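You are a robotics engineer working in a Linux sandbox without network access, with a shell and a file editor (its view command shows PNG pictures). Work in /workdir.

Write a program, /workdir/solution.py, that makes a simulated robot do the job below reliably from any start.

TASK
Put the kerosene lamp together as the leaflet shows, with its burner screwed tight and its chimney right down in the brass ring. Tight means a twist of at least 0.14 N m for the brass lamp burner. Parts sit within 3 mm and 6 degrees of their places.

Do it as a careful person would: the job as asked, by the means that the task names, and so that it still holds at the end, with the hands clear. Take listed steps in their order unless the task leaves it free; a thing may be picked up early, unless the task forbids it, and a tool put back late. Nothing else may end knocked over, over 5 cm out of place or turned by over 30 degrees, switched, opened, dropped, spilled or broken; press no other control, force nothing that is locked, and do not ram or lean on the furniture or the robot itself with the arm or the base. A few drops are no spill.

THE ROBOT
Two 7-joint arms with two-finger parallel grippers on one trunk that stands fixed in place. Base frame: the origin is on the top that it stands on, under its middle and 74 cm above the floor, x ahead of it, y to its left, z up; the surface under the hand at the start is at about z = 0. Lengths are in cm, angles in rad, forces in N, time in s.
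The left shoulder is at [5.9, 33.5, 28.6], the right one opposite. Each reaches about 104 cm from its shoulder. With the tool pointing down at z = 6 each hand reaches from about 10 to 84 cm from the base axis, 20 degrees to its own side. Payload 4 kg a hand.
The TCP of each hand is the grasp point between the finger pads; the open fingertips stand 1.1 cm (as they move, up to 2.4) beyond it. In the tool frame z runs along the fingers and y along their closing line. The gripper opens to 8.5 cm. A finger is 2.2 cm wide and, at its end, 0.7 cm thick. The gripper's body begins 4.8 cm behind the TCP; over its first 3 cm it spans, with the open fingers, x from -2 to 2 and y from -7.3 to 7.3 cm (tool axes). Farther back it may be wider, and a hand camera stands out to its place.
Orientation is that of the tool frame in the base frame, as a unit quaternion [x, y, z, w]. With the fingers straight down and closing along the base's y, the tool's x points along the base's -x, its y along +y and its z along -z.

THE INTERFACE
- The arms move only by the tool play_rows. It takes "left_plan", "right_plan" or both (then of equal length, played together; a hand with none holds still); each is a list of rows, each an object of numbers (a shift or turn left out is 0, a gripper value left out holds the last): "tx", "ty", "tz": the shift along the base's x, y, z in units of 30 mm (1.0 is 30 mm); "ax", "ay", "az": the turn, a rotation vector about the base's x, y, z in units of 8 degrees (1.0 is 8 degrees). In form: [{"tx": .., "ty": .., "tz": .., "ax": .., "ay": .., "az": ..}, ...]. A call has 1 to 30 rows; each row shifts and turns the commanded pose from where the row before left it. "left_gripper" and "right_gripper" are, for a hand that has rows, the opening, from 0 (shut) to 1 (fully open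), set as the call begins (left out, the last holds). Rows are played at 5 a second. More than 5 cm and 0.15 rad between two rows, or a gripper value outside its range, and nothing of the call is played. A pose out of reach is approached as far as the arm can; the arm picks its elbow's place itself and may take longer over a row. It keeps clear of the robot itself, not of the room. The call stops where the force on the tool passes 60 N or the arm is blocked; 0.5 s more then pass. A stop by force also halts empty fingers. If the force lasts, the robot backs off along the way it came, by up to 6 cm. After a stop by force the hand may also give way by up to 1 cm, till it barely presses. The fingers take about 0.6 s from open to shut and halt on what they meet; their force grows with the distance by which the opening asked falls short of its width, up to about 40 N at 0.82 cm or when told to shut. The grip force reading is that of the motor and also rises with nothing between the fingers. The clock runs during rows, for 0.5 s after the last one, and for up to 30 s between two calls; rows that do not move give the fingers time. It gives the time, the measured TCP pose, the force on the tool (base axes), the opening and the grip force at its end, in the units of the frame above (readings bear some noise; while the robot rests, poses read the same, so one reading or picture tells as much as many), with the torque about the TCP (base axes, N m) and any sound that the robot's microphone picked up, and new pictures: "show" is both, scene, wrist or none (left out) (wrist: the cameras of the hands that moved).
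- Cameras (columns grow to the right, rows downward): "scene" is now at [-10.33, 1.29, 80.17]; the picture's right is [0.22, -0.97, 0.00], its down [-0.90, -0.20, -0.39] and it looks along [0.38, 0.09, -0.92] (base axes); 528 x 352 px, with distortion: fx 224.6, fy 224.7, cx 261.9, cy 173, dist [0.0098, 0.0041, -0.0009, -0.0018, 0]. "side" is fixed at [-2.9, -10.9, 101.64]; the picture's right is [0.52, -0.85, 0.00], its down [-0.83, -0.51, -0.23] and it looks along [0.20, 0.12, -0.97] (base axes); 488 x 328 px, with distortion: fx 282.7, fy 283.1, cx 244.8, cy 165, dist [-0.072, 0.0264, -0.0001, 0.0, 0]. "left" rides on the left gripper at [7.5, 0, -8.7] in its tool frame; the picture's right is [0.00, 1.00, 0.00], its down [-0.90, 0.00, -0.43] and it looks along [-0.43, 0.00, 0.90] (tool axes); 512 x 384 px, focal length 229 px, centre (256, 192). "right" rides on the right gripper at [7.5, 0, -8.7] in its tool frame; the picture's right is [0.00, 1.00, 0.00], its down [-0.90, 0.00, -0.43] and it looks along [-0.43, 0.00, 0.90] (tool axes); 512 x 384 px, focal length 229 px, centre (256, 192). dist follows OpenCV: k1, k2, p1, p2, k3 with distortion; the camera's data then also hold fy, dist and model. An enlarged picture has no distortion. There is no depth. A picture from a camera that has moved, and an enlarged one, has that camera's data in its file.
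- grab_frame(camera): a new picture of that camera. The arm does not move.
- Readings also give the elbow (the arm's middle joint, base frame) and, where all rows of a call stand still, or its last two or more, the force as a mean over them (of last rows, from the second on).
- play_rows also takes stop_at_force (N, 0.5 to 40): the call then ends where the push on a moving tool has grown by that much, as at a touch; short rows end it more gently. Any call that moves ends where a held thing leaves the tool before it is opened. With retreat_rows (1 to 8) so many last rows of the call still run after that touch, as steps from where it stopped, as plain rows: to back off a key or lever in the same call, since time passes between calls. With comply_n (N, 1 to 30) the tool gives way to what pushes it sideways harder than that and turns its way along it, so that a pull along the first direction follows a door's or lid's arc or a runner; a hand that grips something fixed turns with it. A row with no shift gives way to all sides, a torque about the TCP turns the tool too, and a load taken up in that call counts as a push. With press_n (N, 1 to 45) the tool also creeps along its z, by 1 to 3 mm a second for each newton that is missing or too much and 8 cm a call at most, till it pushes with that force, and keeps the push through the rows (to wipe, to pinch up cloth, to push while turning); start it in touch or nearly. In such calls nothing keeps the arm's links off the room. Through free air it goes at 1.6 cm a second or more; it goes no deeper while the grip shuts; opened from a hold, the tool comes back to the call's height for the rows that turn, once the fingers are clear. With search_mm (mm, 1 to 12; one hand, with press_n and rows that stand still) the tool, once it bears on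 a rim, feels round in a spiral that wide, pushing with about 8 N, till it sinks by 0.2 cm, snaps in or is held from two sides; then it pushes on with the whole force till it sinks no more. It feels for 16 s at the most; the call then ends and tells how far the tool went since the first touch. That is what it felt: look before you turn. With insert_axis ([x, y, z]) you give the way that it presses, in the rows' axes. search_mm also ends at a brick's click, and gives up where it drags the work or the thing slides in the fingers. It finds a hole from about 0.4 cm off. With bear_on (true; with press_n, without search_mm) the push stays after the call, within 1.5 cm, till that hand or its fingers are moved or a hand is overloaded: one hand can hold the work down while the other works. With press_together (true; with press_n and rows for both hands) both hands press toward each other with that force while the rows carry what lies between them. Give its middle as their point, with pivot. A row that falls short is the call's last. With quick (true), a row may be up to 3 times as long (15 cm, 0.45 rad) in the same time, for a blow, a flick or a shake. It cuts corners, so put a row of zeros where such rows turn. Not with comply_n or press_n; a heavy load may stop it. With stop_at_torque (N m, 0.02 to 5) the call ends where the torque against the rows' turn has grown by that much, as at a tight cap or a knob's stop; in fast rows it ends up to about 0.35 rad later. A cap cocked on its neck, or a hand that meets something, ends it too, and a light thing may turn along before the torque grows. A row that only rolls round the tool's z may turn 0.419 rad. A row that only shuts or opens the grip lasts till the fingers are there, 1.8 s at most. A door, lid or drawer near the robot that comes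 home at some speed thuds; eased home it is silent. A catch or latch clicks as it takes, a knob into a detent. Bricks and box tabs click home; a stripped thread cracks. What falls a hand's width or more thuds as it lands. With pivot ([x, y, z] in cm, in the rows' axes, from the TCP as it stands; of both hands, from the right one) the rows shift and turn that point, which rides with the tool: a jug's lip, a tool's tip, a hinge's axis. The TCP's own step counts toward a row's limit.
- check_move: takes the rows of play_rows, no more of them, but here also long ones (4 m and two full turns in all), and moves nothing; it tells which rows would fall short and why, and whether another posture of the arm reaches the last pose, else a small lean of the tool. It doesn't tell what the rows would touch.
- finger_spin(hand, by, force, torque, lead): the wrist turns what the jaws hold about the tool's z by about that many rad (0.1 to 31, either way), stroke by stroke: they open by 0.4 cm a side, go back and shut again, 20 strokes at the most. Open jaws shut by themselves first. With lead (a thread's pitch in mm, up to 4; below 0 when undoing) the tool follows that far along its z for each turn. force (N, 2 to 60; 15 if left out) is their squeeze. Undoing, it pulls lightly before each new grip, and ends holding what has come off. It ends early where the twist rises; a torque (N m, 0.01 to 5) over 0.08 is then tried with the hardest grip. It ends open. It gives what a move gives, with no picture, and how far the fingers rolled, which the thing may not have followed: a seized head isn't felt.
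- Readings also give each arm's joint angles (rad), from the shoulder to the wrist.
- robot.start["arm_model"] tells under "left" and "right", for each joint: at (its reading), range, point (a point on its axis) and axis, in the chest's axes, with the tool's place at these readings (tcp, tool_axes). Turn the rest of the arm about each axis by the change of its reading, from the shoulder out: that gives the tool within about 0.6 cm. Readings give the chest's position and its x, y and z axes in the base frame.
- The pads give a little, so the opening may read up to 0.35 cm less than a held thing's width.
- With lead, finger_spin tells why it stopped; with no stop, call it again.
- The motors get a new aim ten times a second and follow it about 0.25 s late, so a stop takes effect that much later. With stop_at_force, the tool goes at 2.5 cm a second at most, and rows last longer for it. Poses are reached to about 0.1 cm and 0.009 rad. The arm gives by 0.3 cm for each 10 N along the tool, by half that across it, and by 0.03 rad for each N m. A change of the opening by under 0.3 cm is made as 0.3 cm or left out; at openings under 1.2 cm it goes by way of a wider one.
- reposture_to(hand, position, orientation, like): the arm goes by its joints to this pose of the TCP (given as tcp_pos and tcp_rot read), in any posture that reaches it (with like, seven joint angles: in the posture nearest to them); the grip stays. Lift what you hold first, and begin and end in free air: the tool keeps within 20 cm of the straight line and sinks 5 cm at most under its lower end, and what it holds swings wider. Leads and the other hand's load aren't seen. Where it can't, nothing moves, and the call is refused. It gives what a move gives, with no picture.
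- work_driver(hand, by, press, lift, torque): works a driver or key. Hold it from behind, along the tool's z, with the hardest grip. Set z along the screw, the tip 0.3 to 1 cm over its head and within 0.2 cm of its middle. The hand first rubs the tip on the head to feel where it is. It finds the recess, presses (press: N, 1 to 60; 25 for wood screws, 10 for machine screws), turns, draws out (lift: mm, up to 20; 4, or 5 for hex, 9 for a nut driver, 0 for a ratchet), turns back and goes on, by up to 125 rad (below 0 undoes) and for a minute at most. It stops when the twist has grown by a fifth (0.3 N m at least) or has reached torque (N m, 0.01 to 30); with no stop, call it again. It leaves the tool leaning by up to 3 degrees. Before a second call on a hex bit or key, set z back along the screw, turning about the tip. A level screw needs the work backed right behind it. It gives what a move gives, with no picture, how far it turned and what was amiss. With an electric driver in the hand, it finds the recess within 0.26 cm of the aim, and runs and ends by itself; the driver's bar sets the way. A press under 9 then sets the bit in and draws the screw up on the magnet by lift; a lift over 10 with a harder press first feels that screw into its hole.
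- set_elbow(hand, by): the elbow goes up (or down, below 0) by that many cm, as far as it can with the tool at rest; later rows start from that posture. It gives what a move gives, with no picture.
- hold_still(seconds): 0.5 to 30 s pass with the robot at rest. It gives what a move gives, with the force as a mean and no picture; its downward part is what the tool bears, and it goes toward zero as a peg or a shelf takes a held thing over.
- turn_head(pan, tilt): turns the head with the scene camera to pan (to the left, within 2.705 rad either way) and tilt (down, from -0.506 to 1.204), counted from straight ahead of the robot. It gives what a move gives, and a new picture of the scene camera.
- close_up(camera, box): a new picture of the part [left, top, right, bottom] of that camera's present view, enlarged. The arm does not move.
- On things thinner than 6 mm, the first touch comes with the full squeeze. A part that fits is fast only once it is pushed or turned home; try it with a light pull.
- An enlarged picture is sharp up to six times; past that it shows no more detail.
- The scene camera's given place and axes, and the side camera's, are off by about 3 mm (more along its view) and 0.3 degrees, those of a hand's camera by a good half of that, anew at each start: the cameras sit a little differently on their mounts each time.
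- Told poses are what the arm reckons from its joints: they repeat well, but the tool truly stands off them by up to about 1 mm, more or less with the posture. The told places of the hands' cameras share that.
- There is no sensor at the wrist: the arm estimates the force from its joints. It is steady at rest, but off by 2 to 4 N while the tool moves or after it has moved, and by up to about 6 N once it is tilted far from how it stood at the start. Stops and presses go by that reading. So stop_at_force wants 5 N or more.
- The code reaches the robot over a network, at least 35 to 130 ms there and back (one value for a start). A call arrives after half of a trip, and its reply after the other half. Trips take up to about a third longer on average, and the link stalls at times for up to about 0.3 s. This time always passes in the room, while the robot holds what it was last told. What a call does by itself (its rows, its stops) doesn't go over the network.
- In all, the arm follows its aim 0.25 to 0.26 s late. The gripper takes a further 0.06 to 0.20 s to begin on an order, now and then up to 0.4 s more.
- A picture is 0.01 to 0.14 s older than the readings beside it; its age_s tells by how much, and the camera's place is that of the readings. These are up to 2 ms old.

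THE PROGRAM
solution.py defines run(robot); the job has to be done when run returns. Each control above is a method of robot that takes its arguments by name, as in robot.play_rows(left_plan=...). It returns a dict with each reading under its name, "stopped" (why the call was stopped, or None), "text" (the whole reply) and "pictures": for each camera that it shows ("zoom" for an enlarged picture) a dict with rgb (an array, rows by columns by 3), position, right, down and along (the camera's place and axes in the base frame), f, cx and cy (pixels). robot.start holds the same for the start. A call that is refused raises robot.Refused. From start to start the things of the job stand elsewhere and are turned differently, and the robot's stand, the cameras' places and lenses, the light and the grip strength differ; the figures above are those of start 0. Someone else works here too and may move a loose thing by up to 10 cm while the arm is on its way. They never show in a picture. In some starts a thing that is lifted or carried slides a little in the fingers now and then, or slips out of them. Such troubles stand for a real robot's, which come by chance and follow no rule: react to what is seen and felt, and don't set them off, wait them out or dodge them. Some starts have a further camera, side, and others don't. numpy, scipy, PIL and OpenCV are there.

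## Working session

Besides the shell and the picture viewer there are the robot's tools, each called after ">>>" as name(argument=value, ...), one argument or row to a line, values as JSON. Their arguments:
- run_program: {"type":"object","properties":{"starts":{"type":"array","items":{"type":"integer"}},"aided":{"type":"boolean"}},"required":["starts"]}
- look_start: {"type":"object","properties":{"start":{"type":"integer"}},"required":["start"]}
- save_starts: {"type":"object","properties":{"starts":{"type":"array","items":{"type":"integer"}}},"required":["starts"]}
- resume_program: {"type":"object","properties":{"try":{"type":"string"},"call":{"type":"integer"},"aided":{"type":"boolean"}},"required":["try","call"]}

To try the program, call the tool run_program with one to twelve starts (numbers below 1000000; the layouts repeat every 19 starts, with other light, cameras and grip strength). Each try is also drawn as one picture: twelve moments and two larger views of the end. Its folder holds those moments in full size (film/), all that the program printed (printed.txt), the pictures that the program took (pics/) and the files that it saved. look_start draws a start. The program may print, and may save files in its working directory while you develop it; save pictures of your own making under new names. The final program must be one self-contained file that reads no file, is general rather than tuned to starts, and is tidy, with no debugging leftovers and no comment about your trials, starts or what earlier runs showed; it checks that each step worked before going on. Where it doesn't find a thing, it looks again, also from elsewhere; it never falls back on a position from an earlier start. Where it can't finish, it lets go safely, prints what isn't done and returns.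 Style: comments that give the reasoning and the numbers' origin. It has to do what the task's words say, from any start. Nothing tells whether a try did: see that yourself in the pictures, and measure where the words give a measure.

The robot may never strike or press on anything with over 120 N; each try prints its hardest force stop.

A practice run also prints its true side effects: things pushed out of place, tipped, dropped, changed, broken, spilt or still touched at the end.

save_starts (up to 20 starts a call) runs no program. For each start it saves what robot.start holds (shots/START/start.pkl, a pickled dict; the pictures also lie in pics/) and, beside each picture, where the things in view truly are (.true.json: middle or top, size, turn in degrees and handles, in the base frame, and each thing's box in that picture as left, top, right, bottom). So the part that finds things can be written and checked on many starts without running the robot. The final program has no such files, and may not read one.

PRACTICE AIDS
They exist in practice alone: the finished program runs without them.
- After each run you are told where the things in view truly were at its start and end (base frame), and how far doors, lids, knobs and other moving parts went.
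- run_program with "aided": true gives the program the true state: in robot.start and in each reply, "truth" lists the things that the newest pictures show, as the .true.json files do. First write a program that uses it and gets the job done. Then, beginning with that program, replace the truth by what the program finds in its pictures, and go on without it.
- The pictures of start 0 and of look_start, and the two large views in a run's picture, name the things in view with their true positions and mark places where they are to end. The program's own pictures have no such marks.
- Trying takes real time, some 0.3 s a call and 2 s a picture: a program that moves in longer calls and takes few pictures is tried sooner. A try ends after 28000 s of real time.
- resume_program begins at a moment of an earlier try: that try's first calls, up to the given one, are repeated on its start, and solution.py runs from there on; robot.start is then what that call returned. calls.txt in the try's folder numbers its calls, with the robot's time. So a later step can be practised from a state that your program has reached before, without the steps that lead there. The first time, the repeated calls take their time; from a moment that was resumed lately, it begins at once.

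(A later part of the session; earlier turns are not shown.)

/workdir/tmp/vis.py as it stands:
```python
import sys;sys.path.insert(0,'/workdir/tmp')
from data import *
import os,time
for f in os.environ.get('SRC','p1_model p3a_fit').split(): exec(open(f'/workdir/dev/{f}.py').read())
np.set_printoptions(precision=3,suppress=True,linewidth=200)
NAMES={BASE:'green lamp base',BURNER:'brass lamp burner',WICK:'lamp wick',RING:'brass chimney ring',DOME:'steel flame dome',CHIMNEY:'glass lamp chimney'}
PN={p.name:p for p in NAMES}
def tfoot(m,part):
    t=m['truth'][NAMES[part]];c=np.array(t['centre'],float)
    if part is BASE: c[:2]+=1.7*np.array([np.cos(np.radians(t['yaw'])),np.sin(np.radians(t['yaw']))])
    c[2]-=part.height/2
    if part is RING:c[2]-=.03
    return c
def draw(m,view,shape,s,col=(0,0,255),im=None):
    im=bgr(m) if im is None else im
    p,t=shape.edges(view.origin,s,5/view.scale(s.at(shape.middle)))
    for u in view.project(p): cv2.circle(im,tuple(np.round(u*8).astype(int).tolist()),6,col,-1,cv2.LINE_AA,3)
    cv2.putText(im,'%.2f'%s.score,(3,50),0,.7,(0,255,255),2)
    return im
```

>>> run_program(
  starts=[31,32,33,34,35,36,37,38,39,40,41,44],
  aided=true,
)

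```text
start 31: the program ran to its end; ended at 284 s after 168 calls; force stops 0; side effects: none; picture: runs/016_start31/film.png
truly, at the start (base frame, cm): green lamp base middle [16.6, 8.7, 4.1], turned 22.0 degrees; lamp wick middle [18.9, 35.2, 4.4], turned -125.0 degrees; brass chimney ring middle [20.4, -5.7, 1.0], turned 39.0 degrees; steel flame dome middle [30.8, 38.9, 1.6], turned -116.0 degrees; glass lamp chimney middle [15.4, -19.0, 7.0], turned 21.0 degrees; brass lamp burner middle [22.3, 40.2, 4.4], turned -125.0 degrees; leaflet middle [50.5, 9.3, 13.3], turned -82.0 degrees
truly, at the end (base frame, cm): green lamp base middle [16.5, 8.8, 4.1], turned 12.0 degrees; lamp wick middle [18.2, 9.2, 9.6], turned -119.0 degrees; brass chimney ring middle [18.2, 9.1, 10.4], turned 101.0 degrees; steel flame dome middle [18.1, 9.2, 11.3], turned -116.0 degrees; glass lamp chimney middle [18.2, 9.1, 16.7], turned 21.0 degrees; brass lamp burner middle [18.2, 9.1, 9.6], turned -150.0 degrees; leaflet middle [50.5, 9.3, 13.3], turned -82.0 degrees
The lamp is put together, and its burner is tight.
twists [0.08, 0.42, 0.39] t 284.3 cpu 9

start 32: the program ran to its end; ended at 289 s after 170 calls; force stops 0; side effects: none; picture: runs/016_start32/film.png
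truly, at the start (base frame, cm): green lamp base middle [21.9, -0.8, 4.1], turned 10.0 degrees; lamp wick middle [25.1, 22.6, 4.4], turned -123.0 degrees; brass chimney ring middle [9.2, -22.9, 1.0], turned -25.0 degrees; steel flame dome middle [35.8, 2.9, 1.6], turned 113.0 degrees; glass lamp chimney middle [25.1, -29.5, 7.0], turned 11.0 degrees; brass lamp burner middle [28.3, 27.6, 4.4], turned -123.0 degrees; leaflet middle [53.8, 6.1, 13.3], turned -80.0 degrees
truly, at the end (base frame, cm): green lamp base middle [21.9, -0.2, 4.1], turned 0.0 degrees; lamp wick middle [23.6, -0.2, 9.6], turned -120.0 degrees; brass chimney ring middle [23.6, -0.1, 10.4], turned -25.0 degrees; steel flame dome middle [23.7, -0.2, 11.3], turned 116.0 degrees; glass lamp chimney middle [23.7, -0.1, 16.7], turned 11.0 degrees; brass lamp burner middle [23.6, -0.2, 9.6], turned -132.0 degrees; wooden parts holder middle [26.7, 25.1, 1.5], turned -123.0 degrees
The lamp is put together, and its burner is tight.
twists [0.09, 0.41, 0.4] t 288.8 cpu 9

start 33: the program ran to its end; ended at 316 s after 190 calls; force stops 0; side effects: none; picture: runs/016_start33/film.png
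truly, at the start (base frame, cm): green lamp base middle [19.8, 21.7, 4.1], turned 80.0 degrees; lamp wick middle [27.8, 40.7, 4.4], turned -105.0 degrees; brass chimney ring middle [23.5, -5.9, 1.0], turned 179.0 degrees; steel flame dome middle [29.9, 7.6, 1.6], turned -67.0 degrees; glass lamp chimney middle [12.9, -19.1, 7.0], turned 117.0 degrees; brass lamp burner middle [29.4, 46.5, 4.4], turned -105.0 degrees; leaflet middle [50.6, -1.4, 13.3], turned -76.0 degrees; wooden parts holder middle [28.6, 43.6, 1.5], turned -105.0 degrees
truly, at the end (base frame, cm): green lamp base middle [20.0, 22.4, 4.1], turned 77.0 degrees; lamp wick middle [20.5, 24.0, 9.6], turned -135.0 degrees; brass chimney ring middle [20.5, 24.1, 10.4], turned -151.0 degrees; steel flame dome middle [20.4, 24.0, 11.3], turned -41.0 degrees; glass lamp chimney middle [20.4, 24.0, 16.7], turned 132.0 degrees; brass lamp burner middle [20.4, 24.0, 9.6], turned 161.0 degrees; wooden parts holder middle [28.5, 43.7, 1.5], turned -105.0 degrees
burner: the burner stops 0.4 cm over its seat
The lamp is put together, and its burner is tight.
twists [0.08, 0.26, 0.26] t 316.2 cpu 10

start 34: the program ran to its end; ended at 316 s after 180 calls; force stops 0; side effects: none; picture: runs/016_start34/film.png
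truly, at the start (base frame, cm): green lamp base middle [21.0, -12.1, 4.1], turned -145.0 degrees; lamp wick middle [23.4, 19.8, 4.4], turned -79.0 degrees; brass chimney ring middle [22.5, -25.2, 1.0], turned 157.0 degrees; steel flame dome middle [23.8, 10.8, 1.6], turned 95.0 degrees; glass lamp chimney middle [35.5, -23.8, 7.0], turned -81.0 degrees; brass lamp burner middle [22.2, 25.7, 4.4], turned -79.0 degrees; leaflet middle [51.1, 6.5, 13.3], turned -100.0 degrees
truly, at the end (base frame, cm): green lamp base middle [21.2, -12.8, 4.1], turned -165.0 degrees; lamp wick middle [19.6, -13.2, 9.6], turned -80.0 degrees; brass chimney ring middle [19.6, -13.2, 10.4], turned 157.0 degrees; steel flame dome middle [19.5, -13.2, 11.3], turned 156.0 degrees; glass lamp chimney middle [19.6, -13.2, 16.7], turned -81.0 degrees; brass lamp burner middle [19.6, -13.2, 9.6], turned -53.0 degrees; leaflet middle [51.1, 6.5, 13.3], turned -100.0 degrees
The lamp is put together, and its burner is tight.
twists [0.21, 0.17, 0.37, 0.3] t 316.3 cpu 9

start 35: the program ran to its end; ended at 303 s after 172 calls; force stops 0; side effects: none; picture: runs/016_start35/film.png
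truly, at the start (base frame, cm): green lamp base middle [18.3, 7.9, 4.1], turned 141.0 degrees; lamp wick middle [18.6, 27.3, 4.4], turned -79.0 degrees; brass chimney ring middle [24.5, -24.8, 1.0], turned 107.0 degrees; steel flame dome middle [28.7, -16.3, 1.6], turned 75.0 degrees; glass lamp chimney middle [20.5, -39.8, 7.0], turned 59.0 degrees; brass lamp burner middle [17.5, 33.2, 4.4], turned -79.0 degrees; leaflet middle [52.5, -6.7, 13.3], turned -95.0 degrees
truly, at the end (base frame, cm): green lamp base middle [17.8, 8.4, 4.1], turned 121.0 degrees; lamp wick middle [16.9, 9.9, 9.6], turned -76.0 degrees; brass chimney ring middle [16.9, 9.8, 10.4], turned 107.0 degrees; steel flame dome middle [16.8, 9.8, 11.3], turned 152.0 degrees; glass lamp chimney middle [16.9, 9.8, 16.7], turned 59.0 degrees; brass lamp burner middle [16.9, 9.8, 9.6], turned -115.0 degrees; leaflet middle [52.5, -6.7, 13.3], turned -95.0 degrees; wooden parts holder middle [18.0, 30.3, 1.5], turned -79.0 degrees
The lamp is put together, and its burner is tight.
twists [0.19, 0.27, 0.21] t 303.3 cpu 9

start 36: the program ran to its end; ended at 312 s after 189 calls; force stops 0; side effects: none; picture: runs/016_start36/film.png
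truly, at the start (base frame, cm): green lamp base middle [39.6, -24.9, 4.1], turned -28.0 degrees; lamp wick middle [9.9, -12.3, 4.4], turned -7.0 degrees; brass chimney ring middle [24.4, -34.2, 1.0], turned 22.0 degrees; steel flame dome middle [24.8, -17.2, 1.6], turned -39.0 degrees; glass lamp chimney middle [34.4, -50.5, 7.0], turned -119.0 degrees; brass lamp burner middle [4.0, -11.6, 4.4], turned -7.0 degrees; leaflet middle [49.6, -2.8, 13.3], turned -54.0 degrees
truly, at the end (base frame, cm): green lamp base middle [39.5, -24.5, 4.1], turned -39.0 degrees; lamp wick middle [40.8, -25.6, 9.6], turned 4.0 degrees; brass chimney ring middle [40.9, -25.6, 10.4], turned 51.0 degrees; steel flame dome middle [40.9, -25.6, 11.3], turned -35.0 degrees; glass lamp chimney middle [41.0, -25.6, 16.7], turned -119.0 degrees; brass lamp burner middle [40.9, -25.6, 9.6], turned 86.0 degrees
ring: the ring isn't where it was
The lamp is put together, and its burner is tight.
twists [0.07, 0.33, 0.25] t 312.3 cpu 10

start 37: the program ran to its end; ended at 282 s after 164 calls; force stops 0; side effects: none; picture: runs/016_start37/film.png
truly, at the start (base frame, cm): green lamp base middle [25.5, 14.0, 4.1], turned -99.0 degrees; lamp wick middle [12.7, 15.5, 4.4], turned -93.0 degrees; brass chimney ring middle [21.9, 1.2, 1.0], turned -2.0 degrees; steel flame dome middle [30.8, -10.2, 1.6], turned -153.0 degrees; glass lamp chimney middle [30.4, -27.3, 7.0], turned 155.0 degrees; brass lamp burner middle [13.0, 21.5, 4.4], turned -93.0 degrees; leaflet middle [51.4, -3.4, 13.3], turned -98.0 degrees
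truly, at the end (base frame, cm): green lamp base middle [25.4, 13.8, 4.1], turned -102.0 degrees; lamp wick middle [25.1, 12.2, 9.6], turned -89.0 degrees; brass chimney ring middle [25.0, 12.1, 10.4], turned -2.0 degrees; steel flame dome middle [25.0, 12.2, 11.3], turned -150.0 degrees; glass lamp chimney middle [25.0, 12.1, 16.7], turned 155.0 degrees; brass lamp burner middle [25.0, 12.2, 9.6], turned -96.0 degrees
The lamp is put together, and its burner is tight.
twists [0.3, 0.23] t 281.7 cpu 9

start 38: the program ran to its end; ended at 297 s after 167 calls; force stops 0; side effects: none; picture: runs/016_start38/film.png
truly, at the start (base frame, cm): green lamp base middle [21.5, 14.2, 4.1], turned -50.0 degrees; lamp wick middle [21.9, 30.0, 4.4], turned -98.0 degrees; brass chimney ring middle [18.8, -3.0, 1.0], turned -40.0 degrees; steel flame dome middle [0.7, 24.2, 1.6], turned -175.0 degrees; glass lamp chimney middle [16.2, -22.7, 7.0], turned 48.0 degrees; brass lamp burner middle [22.7, 36.0, 4.4], turned -98.0 degrees; leaflet middle [48.2, 8.0, 13.3], turned -86.0 degrees; wooden parts holder middle [22.3, 33.0, 1.5], turned -98.0 degrees
truly, at the end (base frame, cm): green lamp base middle [21.5, 13.9, 4.1], turned -50.0 degrees; lamp wick middle [22.6, 12.6, 9.6], turned -101.0 degrees; brass chimney ring middle [22.6, 12.6, 10.4], turned -69.0 degrees; steel flame dome middle [22.6, 12.6, 11.3], turned 157.0 degrees; glass lamp chimney middle [22.6, 12.5, 16.7], turned 48.0 degrees; brass lamp burner middle [22.6, 12.6, 9.6], turned -92.0 degrees; leaflet middle [48.2, 8.0, 13.3], turned -86.0 degrees; wooden parts holder middle [22.2, 32.9, 1.5], turned -98.0 degrees
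The lamp is put together, and its burner is tight.
twists [0.23, 0.23] t 296.5 cpu 10

start 39: the program ran to its end; ended at 307 s after 179 calls; force stops 0; side effects: none; picture: runs/016_start39/film.png
truly, at the start (base frame, cm): green lamp base middle [21.0, 1.5, 4.1], turned 149.0 degrees; lamp wick middle [18.0, 21.5, 4.4], turned -96.0 degrees; brass chimney ring middle [30.5, -23.7, 1.0], turned 39.0 degrees; steel flame dome middle [25.0, -10.0, 1.6], turned 116.0 degrees; glass lamp chimney middle [23.4, -43.8, 7.0], turned 11.0 degrees; brass lamp burner middle [18.6, 27.5, 4.4], turned -96.0 degrees; leaflet middle [44.6, 6.5, 13.3], turned -94.0 degrees
truly, at the end (base frame, cm): green lamp base middle [21.1, 1.0, 4.1], turned 138.0 degrees; lamp wick middle [19.8, 2.1, 9.6], turned -98.0 degrees; brass chimney ring middle [19.8, 2.1, 10.4], turned 39.0 degrees; steel flame dome middle [19.8, 2.1, 11.3], turned 123.0 degrees; glass lamp chimney middle [19.8, 2.0, 16.7], turned 12.0 degrees; brass lamp burner middle [19.8, 2.1, 9.6], turned -108.0 degrees; wooden parts holder middle [18.3, 24.5, 1.5], turned -96.0 degrees; leaflet middle [44.6, 6.5, 13.3], turned -94.0 degrees
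The lamp is put together, and its burner is tight.
twists [0.11, 0.32, 0.29] t 307.3 cpu 11

start 40: the program ran to its end; ended at 287 s after 167 calls; force stops 0; side effects: none; picture: runs/016_start40/film.png
truly, at the start (base frame, cm): green lamp base middle [17.3, 14.7, 4.1], turned 147.0 degrees; lamp wick middle [29.3, 35.0, 4.4], turned -70.0 degrees; brass chimney ring middle [19.2, 0.5, 1.0], turned 30.0 degrees; steel flame dome middle [36.2, 51.3, 1.6], turned -122.0 degrees; glass lamp chimney middle [25.8, -23.3, 7.0], turned -174.0 degrees; brass lamp burner middle [27.3, 40.6, 4.4], turned -70.0 degrees; leaflet middle [45.2, 14.4, 13.3], turned -91.0 degrees; wooden parts holder middle [28.3, 37.8, 1.5], turned -70.0 degrees
truly, at the end (base frame, cm): green lamp base middle [17.1, 15.1, 4.1], turned 142.0 degrees; lamp wick middle [15.8, 16.1, 9.6], turned -129.0 degrees; brass chimney ring middle [15.7, 16.2, 10.4], turned 76.0 degrees; steel flame dome middle [15.7, 16.2, 11.3], turned 164.0 degrees; glass lamp chimney middle [15.7, 16.2, 16.7], turned -175.0 degrees; brass lamp burner middle [15.7, 16.2, 9.6], turned 165.0 degrees; leaflet middle [45.2, 14.4, 13.3], turned -91.0 degrees; wooden parts holder middle [28.4, 37.8, 1.5], turned -71.0 degrees
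The lamp is put together, and its burner is tight.
twists [0.27, 0.25] t 287.1 cpu 11

start 41: the program ran to its end; ended at 304 s after 184 calls; force stops 0; side effects: none; picture: runs/016_start41/film.png
truly, at the start (base frame, cm): green lamp base middle [20.8, -1.9, 4.1], turned 7.0 degrees; lamp wick middle [17.3, 22.3, 4.4], turned -90.0 degrees; brass chimney ring middle [41.1, -14.2, 1.0], turned 57.0 degrees; steel flame dome middle [8.5, -2.8, 1.6], turned 65.0 degrees; glass lamp chimney middle [17.9, -18.4, 7.0], turned 70.0 degrees; brass lamp burner middle [17.2, 28.3, 4.4], turned -90.0 degrees; leaflet middle [41.3, 14.7, 13.3], turned -95.0 degrees
truly, at the end (base frame, cm): green lamp base middle [21.1, -1.6, 4.1], turned -12.0 degrees; lamp wick middle [22.7, -2.0, 9.6], turned -89.0 degrees; brass chimney ring middle [22.7, -2.0, 10.4], turned 71.0 degrees; steel flame dome middle [22.8, -2.0, 11.3], turned 68.0 degrees; glass lamp chimney middle [22.7, -2.0, 16.7], turned 70.0 degrees; brass lamp burner middle [22.7, -1.9, 9.6], turned -109.0 degrees; leaflet middle [41.3, 14.7, 13.3], turned -95.0 degrees
The lamp is put together, and its burner is tight.
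twists [0.26, -0.04, 0.27, 0.24] t 303.9 cpu 10

start 44: the program ran to its end; ended at 293 s after 168 calls; force stops 0; side effects: none; picture: runs/016_start44/film.png
truly, at the start (base frame, cm): green lamp base middle [13.4, 12.4, 4.1], turned -111.0 degrees; lamp wick middle [26.5, 31.9, 4.4], turned -101.0 degrees; brass chimney ring middle [26.5, -10.4, 1.0], turned -73.0 degrees; steel flame dome middle [26.3, 21.9, 1.6], turned -173.0 degrees; glass lamp chimney middle [22.3, -28.1, 7.0], turned -144.0 degrees; brass lamp burner middle [27.7, 37.7, 4.4], turned -101.0 degrees; leaflet middle [47.3, 12.1, 13.3], turned -91.0 degrees
truly, at the end (base frame, cm): green lamp base middle [13.5, 12.6, 4.1], turned -111.0 degrees; lamp wick middle [12.9, 11.0, 9.6], turned -100.0 degrees; brass chimney ring middle [12.9, 11.0, 10.4], turned -74.0 degrees; steel flame dome middle [12.9, 11.1, 11.3], turned -178.0 degrees; glass lamp chimney middle [12.9, 11.0, 16.7], turned -145.0 degrees; brass lamp burner middle [12.9, 11.0, 9.6], turned 153.0 degrees; leaflet middle [47.3, 12.1, 13.3], turned -91.0 degrees; wooden parts holder middle [27.1, 34.7, 1.5], turned -101.0 degrees
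The lamp is put together, and its burner is tight.
twists [0.25, 0.22] t 293.0 cpu 9
```

```bash
cd /workdir && cat runs/016_start33/trace.txt | cut -c1-220 | head -120
```

```text
  4   4.3 p0    room -> (array([41.  , -3.8 ,  0.26]), [50.6, -1.4, 13.3], -76.0)
  4   4.3 p0    park ('right',)
  6  13.2 p0    park ('left',)
 10  23.7 p1    room -> (array([41.  , -3.8 ,  0.26]), [50.6, -1.4, 13.3], -76.0)
 10  23.7 p1     park ('left', np.float64(0.0))
 17  25.4 p7     tiles -> ('scene', 6)
 18  25.4 p8     examine -> scene base 0.66 foot [19.87 23.45 -0.16] tilt 0.0 ERR [-0.23  0.08 -0.16] ttilt 0 guess 0.86
 19  25.4 p9     examine -> scene ring 0.87 foot [23.31 -5.94  0.05] tilt 0.0 ERR [-0.19 -0.04  0.  ] ttilt 0 guess 0.89
 20  25.4 p10    examine -> scene chimney 0.81 foot [ 12.82 -19.22   0.17] tilt 0.0 ERR [-0.08 -0.12  0.17] ttilt 0 guess 0.65
 21  25.4 p11    examine -> scene dome 0.73 foot [29.58  7.64  0.17] tilt 0.0 ERR [-0.32  0.04  0.17] ttilt 0 guess 0.62
 22  25.4 p12    examine -> scene burner 0.67 foot [28.93 46.67  2.32] tilt 0.0 ERR [-0.47  0.17 -0.03] ttilt 0 guess 0.62
 23  25.4 p13    examine -> scene wick 0.61 foot [27.43 40.83  0.63] tilt 0.2 ERR [-0.37  0.14  0.03] ttilt 0 guess 0.55
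 23  25.4 p13    picking -> ('burner', 'left', 'yaw -2.09 lean 0.18', True)
 25  32.5 p14     examine -> left burner 0.64 foot [29.37 46.5   2.19] tilt 0.0 ERR [-0.03  0.   -0.16] ttilt 0 guess 0.67
 27  34.1 p15     examine -> left burner 0.72 foot [29.35 46.53  2.29] tilt 0.0 ERR [-0.05  0.03 -0.06] ttilt 0 guess 0.64
 30  40.3 p15   pick -> ('gap', 3.68)
 32  44.7 p16    held -> burner 0.77 foot [17.77 24.74 15.38] tilt 0.4 ERR [-0.02  0.05 -0.07] ttilt 0 off [-0.01  0.04 -0.06] gap 3.68
 33  44.7 p17     examine -> left base 0.90 foot [20.08 23.33 -0.04] tilt 0.0 ERR [-0.01 -0.04 -0.04] ttilt 0 guess 0.66
 35  48.6 p17    stopped: stopped in row 5 (left hand): the force on the tool changed by as much as was asked; the c
 35  48.6 p17    TROUBLE in set_on_lamp the burner stops 0.4 cm over its seat
 35  48.6 p17   withdraw 
 38  52.0 p18    held -> burner 0.76 foot [17.9  24.7  14.92] tilt 0.3 ERR [ 0.01  0.   -0.03] ttilt 0 off [-0.    0.03 -0.44] gap 3.68
 39  52.0 p19     examine -> left base 0.90 foot [20.5  23.6  -0.02] tilt 0.0 ERR [ 0.06  0.02 -0.02] ttilt 0 guess 0.90
 41  56.4 p19    stopped: stopped in row 6 (left hand): the force on the tool changed by as much as was asked; the c
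 41  56.4 p19    release ('tcp', array([20.69, 23.43, 12.01]), 'foot', array([20.53, 23.59,  8.17]), 'F', [0.4, 0.1, 1.6])
 44  58.8 p20     on_lamp -> base 0.80 foot [20.53 23.54 -0.01] tilt 0.1 ERR [-0.01 -0.04 -0.01] ttilt 0
 44  58.8 p20    seated -> (True, array([-0.04,  0.02, -0.  ]), [('burner', [20.5, 23.6, 10.2], 0, 165.0)])
 44  58.8 p20   screw 
 48  69.7 p21    on_lamp -> base 0.22 foot [20.3  24.01  0.75] tilt 0.1 ERR [-0.24  0.43  0.75] ttilt 0
 49  69.7 p22     examine -> right base 0.81 foot [20.62 23.44  0.01] tilt 0.0 ERR [ 0.08 -0.14  0.01] ttilt 0 guess 0.90
 52  73.5 p23    sight_burner -> (array([20.61, 23.46,  8.14]), array([ 0.11, -0.14, -0.01]), [('base', [20.3, 21.9, 4.1], 0, 82.0), ('burner', [20.5, 23.6, 10.2], 0, 165.0)])
 54  76.3 p24    sight_burner -> (array([20.62, 23.74,  8.16]), array([0.12, 0.14, 0.01]), [('base', [20.3, 21.9, 4.1], 0, 82.0), ('burner', [20.5, 23.6, 10.2], 0, 165.0)])
 55  76.3 p25    sight_burner -> (array([20.53, 23.61,  8.19]), array([0.03, 0.01, 0.04]), [('base', [20.3, 21.9, 4.1], 0, 82.0), ('burner', [20.5, 23.6, 10.2], 0, 165.0)])
 59  85.6 p25    stroke -> asked 2.30 turned 2.30 twist 0.04 press 15.0 z 11.12
 61  88.5 p26    sight_burner -> (array([20.46, 23.6 ,  8.09]), array([-0.04, -0.  ,  0.04]), [('base', [20.2, 21.9, 4.1], 0, 82.0), ('burner', [20.5, 23.6, 10.1], 0, 36.0)])
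 65  97.4 p26    stroke -> asked 2.30 turned 2.30 twist -0.03 press 15.0 z 11.18
 67 100.0 p27    sight_burner -> (array([20.46, 23.6 ,  7.96]), array([-0.04, -0.  ,  0.01]), [('base', [20.2, 21.9, 4.1], 0, 82.0), ('burner', [20.5, 23.6, 10.0], 0, -96.0)])
 71 108.9 p27    stroke -> asked 2.30 turned 2.30 twist 0.03 press 15.0 z 11.06
 73 111.7 p28    sight_burner -> (array([20.44, 23.58,  7.9 ]), array([-0.06, -0.02,  0.05]), [('base', [20.2, 21.9, 4.1], 0, 82.0), ('burner', [20.5, 23.6, 9.9], 0, 132.0)])
 77 120.8 p28    stroke -> asked 2.30 turned 2.30 twist -0.01 press 15.0 z 10.86
 79 123.6 p29    sight_burner -> (array([20.44, 23.61,  7.83]), array([ 0.04,  0.01, -0.02]), [('base', [20.2, 21.9, 4.1], 0, 82.0), ('burner', [20.4, 23.6, 9.9], 0, 2.0)])
 83 132.2 p29    stroke -> asked 2.30 turned 2.30 twist 0.00 press 15.0 z 10.91
 85 134.9 p30    sight_burner -> (array([20.43, 23.59,  7.73]), array([ 0.03, -0.01, -0.02]), [('base', [20.2, 21.9, 4.1], 0, 82.0), ('burner', [20.4, 23.6, 9.8], 0, -130.0)])
 89 144.1 p30    stroke -> asked 2.30 turned 2.30 twist 0.00 press 15.0 z 10.70
 91 146.8 p31    sight_burner -> (array([20.39, 23.59,  7.73]), array([-0.01, -0.01,  0.08]), [('base', [20.1, 21.9, 4.1], 0, 82.0), ('burner', [20.4, 23.6, 9.7], 0, 100.0)])
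 95 155.2 p31    stroke -> asked 2.30 turned 2.30 twist -0.04 press 15.0 z 10.81
 97 157.8 p32    sight_burner -> (array([20.38, 23.6 ,  7.62]), array([-0.02,  0.  , -0.03]), [('base', [20.1, 21.9, 4.1], 0, 82.0), ('burner', [20.4, 23.6, 9.7], 0, -31.0)])
101 166.4 p32    stroke -> asked 2.11 turned 2.10 twist 0.02 press 15.0 z 10.70
103 167.4 p33    sight_burner -> (array([20.42, 23.62,  7.57]), array([0.12, 0.02, 0.02]), [('base', [20.1, 21.9, 4.1], 0, 82.0), ('burner', [20.3, 23.6, 9.6], 0, -151.0)])
107 174.4 p33    stroke -> asked 0.45 turned 0.45 twist 0.08 press 15.0 z 10.74
109 175.6 p34    sight_burner -> (array([20.42, 23.69,  7.57]), array([0.02, 0.09, 0.02]), [('base', [20.1, 22.0, 4.1], 0, 82.0), ('burner', [20.4, 23.6, 9.6], 0, -175.0)])
113 182.1 p34    stroke -> asked 0.45 turned 0.44 twist 0.26 press 15.0 z 10.63
115 183.0 p35    sight_burner -> (array([20.44, 23.9 ,  7.55]), array([0.04, 0.1 , 0.  ]), [('base', [20.0, 22.1, 4.1], 0, 79.0), ('burner', [20.4, 23.8, 9.6], 0, 163.0)])
119 189.4 p35    stroke -> asked 0.25 turned 0.23 twist 0.26 press 15.0 z 10.38
120 189.4 p36    sight_burner -> (array([20.46, 24.09,  7.57]), array([0.06, 0.09, 0.02]), [('base', [20.0, 22.4, 4.1], 0, 77.0), ('burner', [20.4, 24.0, 9.6], 0, 161.0)])
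121 191.1 p36    picking -> ('wick', 'left', 'yaw -2.88 lean 0.18', True)
125 201.5 p37     examine -> left wick 0.69 foot [27.81 40.77  0.64] tilt 0.1 ERR [ 0.   -0.03  0.04] ttilt 0 guess 0.61
127 203.1 p38     examine -> left wick 0.69 foot [27.79 40.77  0.63] tilt 0.1 ERR [-0.01 -0.03  0.03] ttilt 0 guess 0.69
130 208.5 p38   pick -> ('gap', 1.36)
132 210.9 p39    held -> wick 0.78 foot [20.57 24.07 15.42] tilt 0.7 ERR [-0.05  0.02  0.02] ttilt 1 off [-0.01  0.   -0.02] gap 1.36
133 210.9 p40     examine -> left base 0.81 foot [20.42 24.05  0.08] tilt 0.0 ERR [ 0.04 -0.01  0.08] ttilt 0 guess 0.81
136 219.6 p41     on_lamp -> base 0.71 foot [20.39 24.06  0.01] tilt 0.1 ERR [0.01 0.   0.01] ttilt 0
136 219.6 p41    lamp_under -> True
136 219.6 p41    release ('tcp', array([20.85, 23.88, 14.49]), 'foot', array([20.46, 24.03,  6.75]), 'F', [0.0, 1.3, 0.8])
139 222.2 p42     on_lamp -> base 0.83 foot [20.43 24.02  0.07] tilt 0.4 ERR [ 0.08 -0.04  0.07] ttilt 0
139 222.2 p42    seated -> (True, array([ 0.12, -0.06,  0.  ]), [('wick', [20.5, 24.0, 9.6], 0, -135.0)])
139 222.2 p42    picking -> ('ring', 'right', 'yaw -2.09 lean 0.00', True)
141 226.4 p43     examine -> right ring 0.87 foot [23.49 -5.9  -0.08] tilt 0.0 ERR [-0.01  0.   -0.13] ttilt 0 guess 0.87
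143 228.6 p44     examine -> right ring 0.80 foot [23.46 -5.87  0.01] tilt 0.0 ERR [-0.04  0.03 -0.04] ttilt 0 guess 0.87
146 234.5 p44   pick -> ('gap', 5.68)
149 240.8 p45    held -> ring 0.72 foot [20.34 19.83 15.44] tilt 0.3 ERR [ 0.03  0.03 -0.01] ttilt 0 off [ 0.02 -0.02  0.01] gap 5.68
150 240.8 p46     examine -> right base 0.64 foot [20.43 24.08  0.13] tilt 0.0 ERR [0.04 0.03 0.13] ttilt 0 guess 0.81
152 249.1 p46    stopped: stopped in row 28 (right hand): the force on the tool changed by as much as was asked; the
152 249.1 p46    release ('tcp', array([20.47, 24.05, 11.76]), 'foot', array([20.49, 24.07,  9.42]), 'F', [-1.8, -0.7, 0.5])
155 251.5 p47     on_lamp -> base 0.85 foot [20.5  24.05 -0.05] tilt 0.1 ERR [ 0.11 -0.   -0.05] ttilt 0
155 251.5 p47    seated -> (True, array([0.12, 0.04, 0.05]), [('ring', [20.5, 24.1, 10.4], 0, -151.0)])
155 251.5 p47    picking -> ('dome', 'right', 'yaw -2.09 lean 0.00', True)
157 255.6 p48     examine -> right dome 0.78 foot [29.91  7.68  0.04] tilt 0.0 ERR [0.01 0.08 0.04] ttilt 0 guess 0.73
159 257.5 p49     examine -> right dome 0.70 foot [29.9   7.69  0.01] tilt 0.0 ERR [-0.    0.09  0.01] ttilt 0 guess 0.78
162 263.2 p49   pick -> ('gap', 3.16)
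164 265.3 p50    held -> dome 0.87 foot [20.38 19.75 15.48] tilt 0.4 ERR [-0.02  0.06 -0.02] ttilt 0 off [ 0.04 -0.03 -0.02] gap 3.16
165 265.3 p51     examine -> right base 0.89 foot [20.47 24.08 -0.03] tilt 0.0 ERR [ 0.09  0.03 -0.03] ttilt 0 guess 0.64
168 271.4 p52     on_lamp -> base 0.59 foot [20.47 24.07 -0.04] tilt 0.1 ERR [ 0.08  0.01 -0.04] ttilt 0
168 271.4 p52    lamp_under -> True
168 271.4 p52    release ('tcp', array([20.5 , 24.14, 13.79]), 'foot', array([20.54, 24.08, 10.78]), 'F', [-1.3, 0.0, 0.6])
171 274.2 p53     on_lamp -> base 0.84 foot [20.39 24.06  0.04] tilt 0.1 ERR [0.01 0.01 0.04] ttilt 0
171 274.2 p53    seated -> (True, array([ 0.02, -0.06,  0.  ]), [('dome', [20.4, 24.0, 11.3], 0, -41.0)])
171 274.2 p53    picking -> ('chimney', 'left', 'yaw -2.62 lean 0.09', True)
175 289.0 p54     examine -> left chimney 0.81 foot [ 12.84 -19.14   0.01] tilt 0.0 ERR [-0.06 -0.04  0.01] ttilt 0 guess 0.81
177 290.2 p55     examine -> left chimney 0.83 foot [ 12.87 -19.13   0.02] tilt 0.0 ERR [-0.03 -0.03  0.02] ttilt 0 guess 0.81
180 295.8 p55   pick -> ('gap', 3.88)
182 300.1 p56    held -> chimney 0.73 foot [16.31 19.75 15.4 ] tilt 0.6 ERR [-0.03 -0.09  0.  ] ttilt 1 off [ 0.03 -0.03 -0.03] gap 3.88
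183 300.1 p57     examine -> left base 0.90 foot [20.42 24.01 -0.14] tilt 0.0 ERR [ 0.04 -0.04 -0.14] ttilt 0 guess 0.89
185 308.1 p57    stopped: stopped in row 26 (left hand): the force on the tool changed by as much as was asked; the 
185 308.1 p57    release ('tcp', array([20.5 , 24.  , 23.75]), 'foot', array([20.36, 23.93,  9.67]), 'F', [1.3, -0.6, 1.3])
188 310.5 p58     on_lamp -> base 0.82 foot [20.35 23.93  0.01] tilt 0.1 ERR [-0.03 -0.12  0.01] ttilt 0
188 310.5 p58    seated -> (True, array([ 0.02, -0.06,  0.  ]), [('chimney', [20.4, 24.0, 16.7], 0, 132.0)])
188 310.5 p58   park ('left',)
```

```bash
cd /workdir && grep -n -A14 "picking -> ('ring'" runs/016_start36/trace.txt | cut -c1-220 | head -60; grep -h "sound" runs/016_*/trace.txt | cut -c1-200 | head -30; grep -h "stopped" runs/016_*/trace.txt | cut -c18-100 | sed 's/[0-9.]\+/#/g' | sort | uniq -c
```

```text
60:123 216.7 p37    picking -> ('ring', 'left', 'yaw 1.57 lean -0.09', True)
61-126 220.9 p38     examine -> left ring 0.89 foot [ 24.52 -34.08  -0.13] tilt 0.0 ERR [ 0.12  0.12 -0.18] ttilt 0 guess 0.68
62-128 223.1 p39     examine -> left ring 0.05 foot [ 23.27 -34.88   0.  ] tilt 0.0 ERR [-5.33 -3.88 -0.05] ttilt 0 guess 0.89
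63-128 223.1 p39     TROUBLE in confirm the ring isn't where it was
64-128 223.1 p39   withdraw 
65-130 225.7 p40    examine -> left ring 0.05 foot [ 23.66 -35.22   0.83] tilt 0.0 ERR [-4.94 -4.22  0.78] ttilt 0 guess 0.89
66-139 225.7 p49    tiles -> ('left', 9)
67-140 225.7 p50    examine -> left ring 0.88 foot [ 28.72 -30.87  -0.11] tilt 0.0 ERR [ 0.12  0.13 -0.16] ttilt 0 guess 0.89
68:140 225.7 p50    picking -> ('ring', 'left', 'yaw 0.52 lean 0.00', True)
69-142 231.4 p51     examine -> left ring 0.87 foot [ 28.74 -31.03  -0.11] tilt 0.0 ERR [ 0.14 -0.03 -0.16] ttilt 0 guess 0.88
70-144 233.6 p52     examine -> left ring 0.84 foot [ 28.71 -31.06  -0.06] tilt 0.0 ERR [ 0.11 -0.06 -0.11] ttilt 0 guess 0.87
71-147 239.7 p52   pick -> ('gap', 5.64)
72-149 244.2 p53    held -> ring 0.80 foot [ 43.19 -21.88  15.38] tilt 0.1 ERR [ 0.19  0.02 -0.07] ttilt 0 off [ 0.16 -0.08 -0.01] gap 5.64
73-150 244.2 p54     examine -> left base 0.67 foot [ 41.   -25.54   0.11] tilt 0.0 ERR [0.18 0.02 0.11] ttilt 0 guess 0.67
74-152 252.6 p54    stopped: stopped in row 28 (left hand): the force on the tool changed by as much as was asked; the 
75-152 252.6 p54    release ('tcp', array([ 40.92, -25.47,  11.7 ]), 'foot', array([ 41.08, -25.57,   9.39]), 'F', [-0.2, 0.7, 2.8])
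76-155 254.9 p55     on_lamp -> base 0.85 foot [ 41.03 -25.53  -0.08] tilt 0.0 ERR [ 0.21  0.03 -0.08] ttilt 0
77-155 254.9 p55    seated -> (True, array([ 0.08, -0.03,  0.05]), [('ring', [40.9, -25.6, 10.4], 0, 51.0)])
78-155 254.9 p55    picking -> ('dome', 'left', 'yaw 1.83 lean 0.00', True)
79-157 257.9 p56     examine -> left dome 0.70 foot [ 24.95 -17.07  -0.04] tilt 0.0 ERR [ 0.15  0.13 -0.04] ttilt 0 guess 0.73
80-159 259.7 p57     examine -> left dome 0.71 foot [ 24.92 -17.08   0.  ] tilt 0.0 ERR [0.12 0.12 0.  ] ttilt 0 guess 0.70
81-162 265.8 p57   pick -> ('gap', 3.16)
82-164 267.9 p58    held -> dome 0.86 foot [ 40.09 -21.42  15.43] tilt 0.1 ERR [ 0.09  0.18 -0.07] ttilt 0 off [0.14 0.05 0.04] gap 3.16
     14 stopped: stopped in row # (left hand): the force on the tool changed by as much as
      7 stopped: stopped in row # (left hand): the force on the tool changed by as much as 
     10 stopped: stopped in row # (right hand): the force on the tool changed by as much a
      6 stopped: stopped in row # (right hand): the force on the tool changed by as much as
```

```bash
cd /workdir && grep -l "left the tool" runs/*/trace.txt runs/*/printed.txt runs/*/calls.txt 2>/dev/null; grep -h -B3 -A3 "left the tool" runs/015_start25/trace.txt | cut -c1-200 | head -20; cat tmp/calls.py; cat tmp/data.py; cat tmp/mont.py; cat tmp/ov.py
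```

```text
runs/015_start25/trace.txt
runs/009_start18/printed.txt
runs/014_start2/printed.txt
runs/015_start25/printed.txt
144 241.4 p47    picking -> ('chimney', 'left', 'yaw 2.36 lean 0.00', True)
149 257.1 p48     examine -> left chimney 0.81 foot [ 22.36 -28.41   0.21] tilt 0.1 ERR [ 0.04 -0.32  0.21] ttilt 0 guess 0.77
151 258.5 p49     examine -> left chimney 0.83 foot [ 22.36 -28.39   0.19] tilt 0.1 ERR [ 0.05 -0.3   0.19] ttilt 0 guess 0.81
154 264.1 p49    stopped: stopped in row 6 (left hand): the held thing left the tool; the commanded pose is now the 
154 264.1 p49    TROUBLE in pick the left hand stopped on its way: stopped in row 6 (left hand): the held thing left the tool; the commanded pose is now the measured one
154 264.1 p49   withdraw 
156 265.4 p50    examine -> left chimney 0.39 foot [ 32.46 -27.     3.52] tilt 86.2 ERR [-5.93 11.23  0.78] ttilt 101 guess 0.83
165 265.4 p59    tiles -> ('left', 9)
import pickle,sys,numpy as np
log,calls=pickle.load(open(sys.argv[1]+'/log.pkl','rb'))
a,b=int(sys.argv[2]),int(sys.argv[3]);t0=0
for i,(c,arg,r) in enumerate(calls):
    dt=r.get('clock',t0)-t0;t0=r.get('clock',t0)
    if a<=i+1<=b:
        h=arg.get('hand') or ('left' if 'left_plan' in arg else 'right')
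        print(i+1,c[:6],'sim %.1f wall %.1f'%(dt,r['wall'][1]-r['wall'][0]),{k[-7:]:(round(v,2) if isinstance(v,float) else v) for k,v in arg.items() if k not in('box','position','orientation','like')},*([h[0],r[h+'_tcp_pos'],'F',r[h+'_force'],'T',r[h+'_torque'],r[h+'_finger_gap'],r[h+'_grasp_force'],np.round(r[h+'_joint angles'],1).tolist() if len(sys.argv)>4 else '',r['stopped'] or ''] if h+'_force' in r else []))
import pickle,glob,numpy as np,cv2,sys,re
sys.path.insert(0,'/workdir/tmp');from mont import mont
def load(pat='01[234]'):
    D=[]
    for f in sorted(glob.glob(f'/workdir/runs/{pat}_*/log.pkl')):
        log,_=pickle.load(open(f,'rb'))
        for i,m in enumerate(log): m['id']=f.split('/')[-2].replace('start','')+':%d'%i; D.append(m)
    return D
def bgr(m):
    im=m['pic']['rgb'][:,:,::-1].copy();cv2.putText(im,m['id'],(3,22),0,.7,(0,255,255),2);return im
import sys,cv2,numpy as np
def mont(ims,cols,out,scale=1):
    ims=[cv2.resize(i,None,fx=scale,fy=scale,interpolation=cv2.INTER_CUBIC if scale>1 else cv2.INTER_AREA) if scale!=1 else i for i in ims]
    h=max(i.shape[0] for i in ims);w=max(i.shape[1] for i in ims)
    rows=(len(ims)+cols-1)//cols
    M=np.zeros((rows*h,cols*w,3),np.uint8)
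    for k,i in enumerate(ims):
        r,c=divmod(k,cols);M[r*h:r*h+i.shape[0],c*w:c*w+i.shape[1]]=i
    cv2.imwrite(out,M)
if __name__=='__main__':
    out=sys.argv[1];cols=int(sys.argv[2]);scale=float(sys.argv[3])
    ims=[]
    for f in sys.argv[4:]:
        i=cv2.imread(f); cv2.putText(i,f[-28:],(3,12),0,0.4,(0,255,255),1); ims.append(i)
    mont(ims,cols,out,scale)
"""ov.py run:pic ... : overlays the lamp stack/part fit on logged pictures"""
import sys,os;sys.path.insert(0,'/workdir/tmp');os.environ['SRC']='p1_model p3a_fit'
from vis import *
C={}
def get(s):
    r,i=s.split(':')
    if r not in C: C[r]=pickle.load(open(glob.glob(f'/workdir/runs/{r.replace("_","_start")}/log.pkl')[0],'rb'))[0]
    m=C[r][int(i)];m['id']=s;return m
def stack(m): return [(BASE,0.)]+[(PN[k],z) for k,z in m['fitted'].items()]
def drawsure(m,view,shape,s,im=None):
    im=bgr(m) if im is None else im
    sc=view.scale(s.at(shape.middle));p,t=shape.edges(view.origin,s,5/sc)
    px,n=view.trace(p,t);reach=max(.04*sc,2);miss,sure=view.nearest_edges(px,n,reach);b=sure/(1+(miss/(.6*reach))**4)
    for u,x in zip(px,b): cv2.circle(im,tuple(np.round(u*8).astype(int).tolist()),8,(0,int(255*x),int(255*(1-x))),-1,cv2.LINE_AA,3)
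    cv2.putText(im,'%.2f'%(s.score),(3,50),0,.7,(0,255,255),2)
    return im
if __name__=='__main__':
    ims=[]
    for a in sys.argv[1:]:
        m=get(a);v=View(m['pic']);sh=Shape(stack(m));f=tfoot(m,BASE)
        s=fit(v,sh,Pose(f,UP),1.4,.3,.005);ims+=[bgr(m),drawsure(m,v,sh,s)]
    mont(ims,4,'/workdir/tmp/a.png',.9)
```

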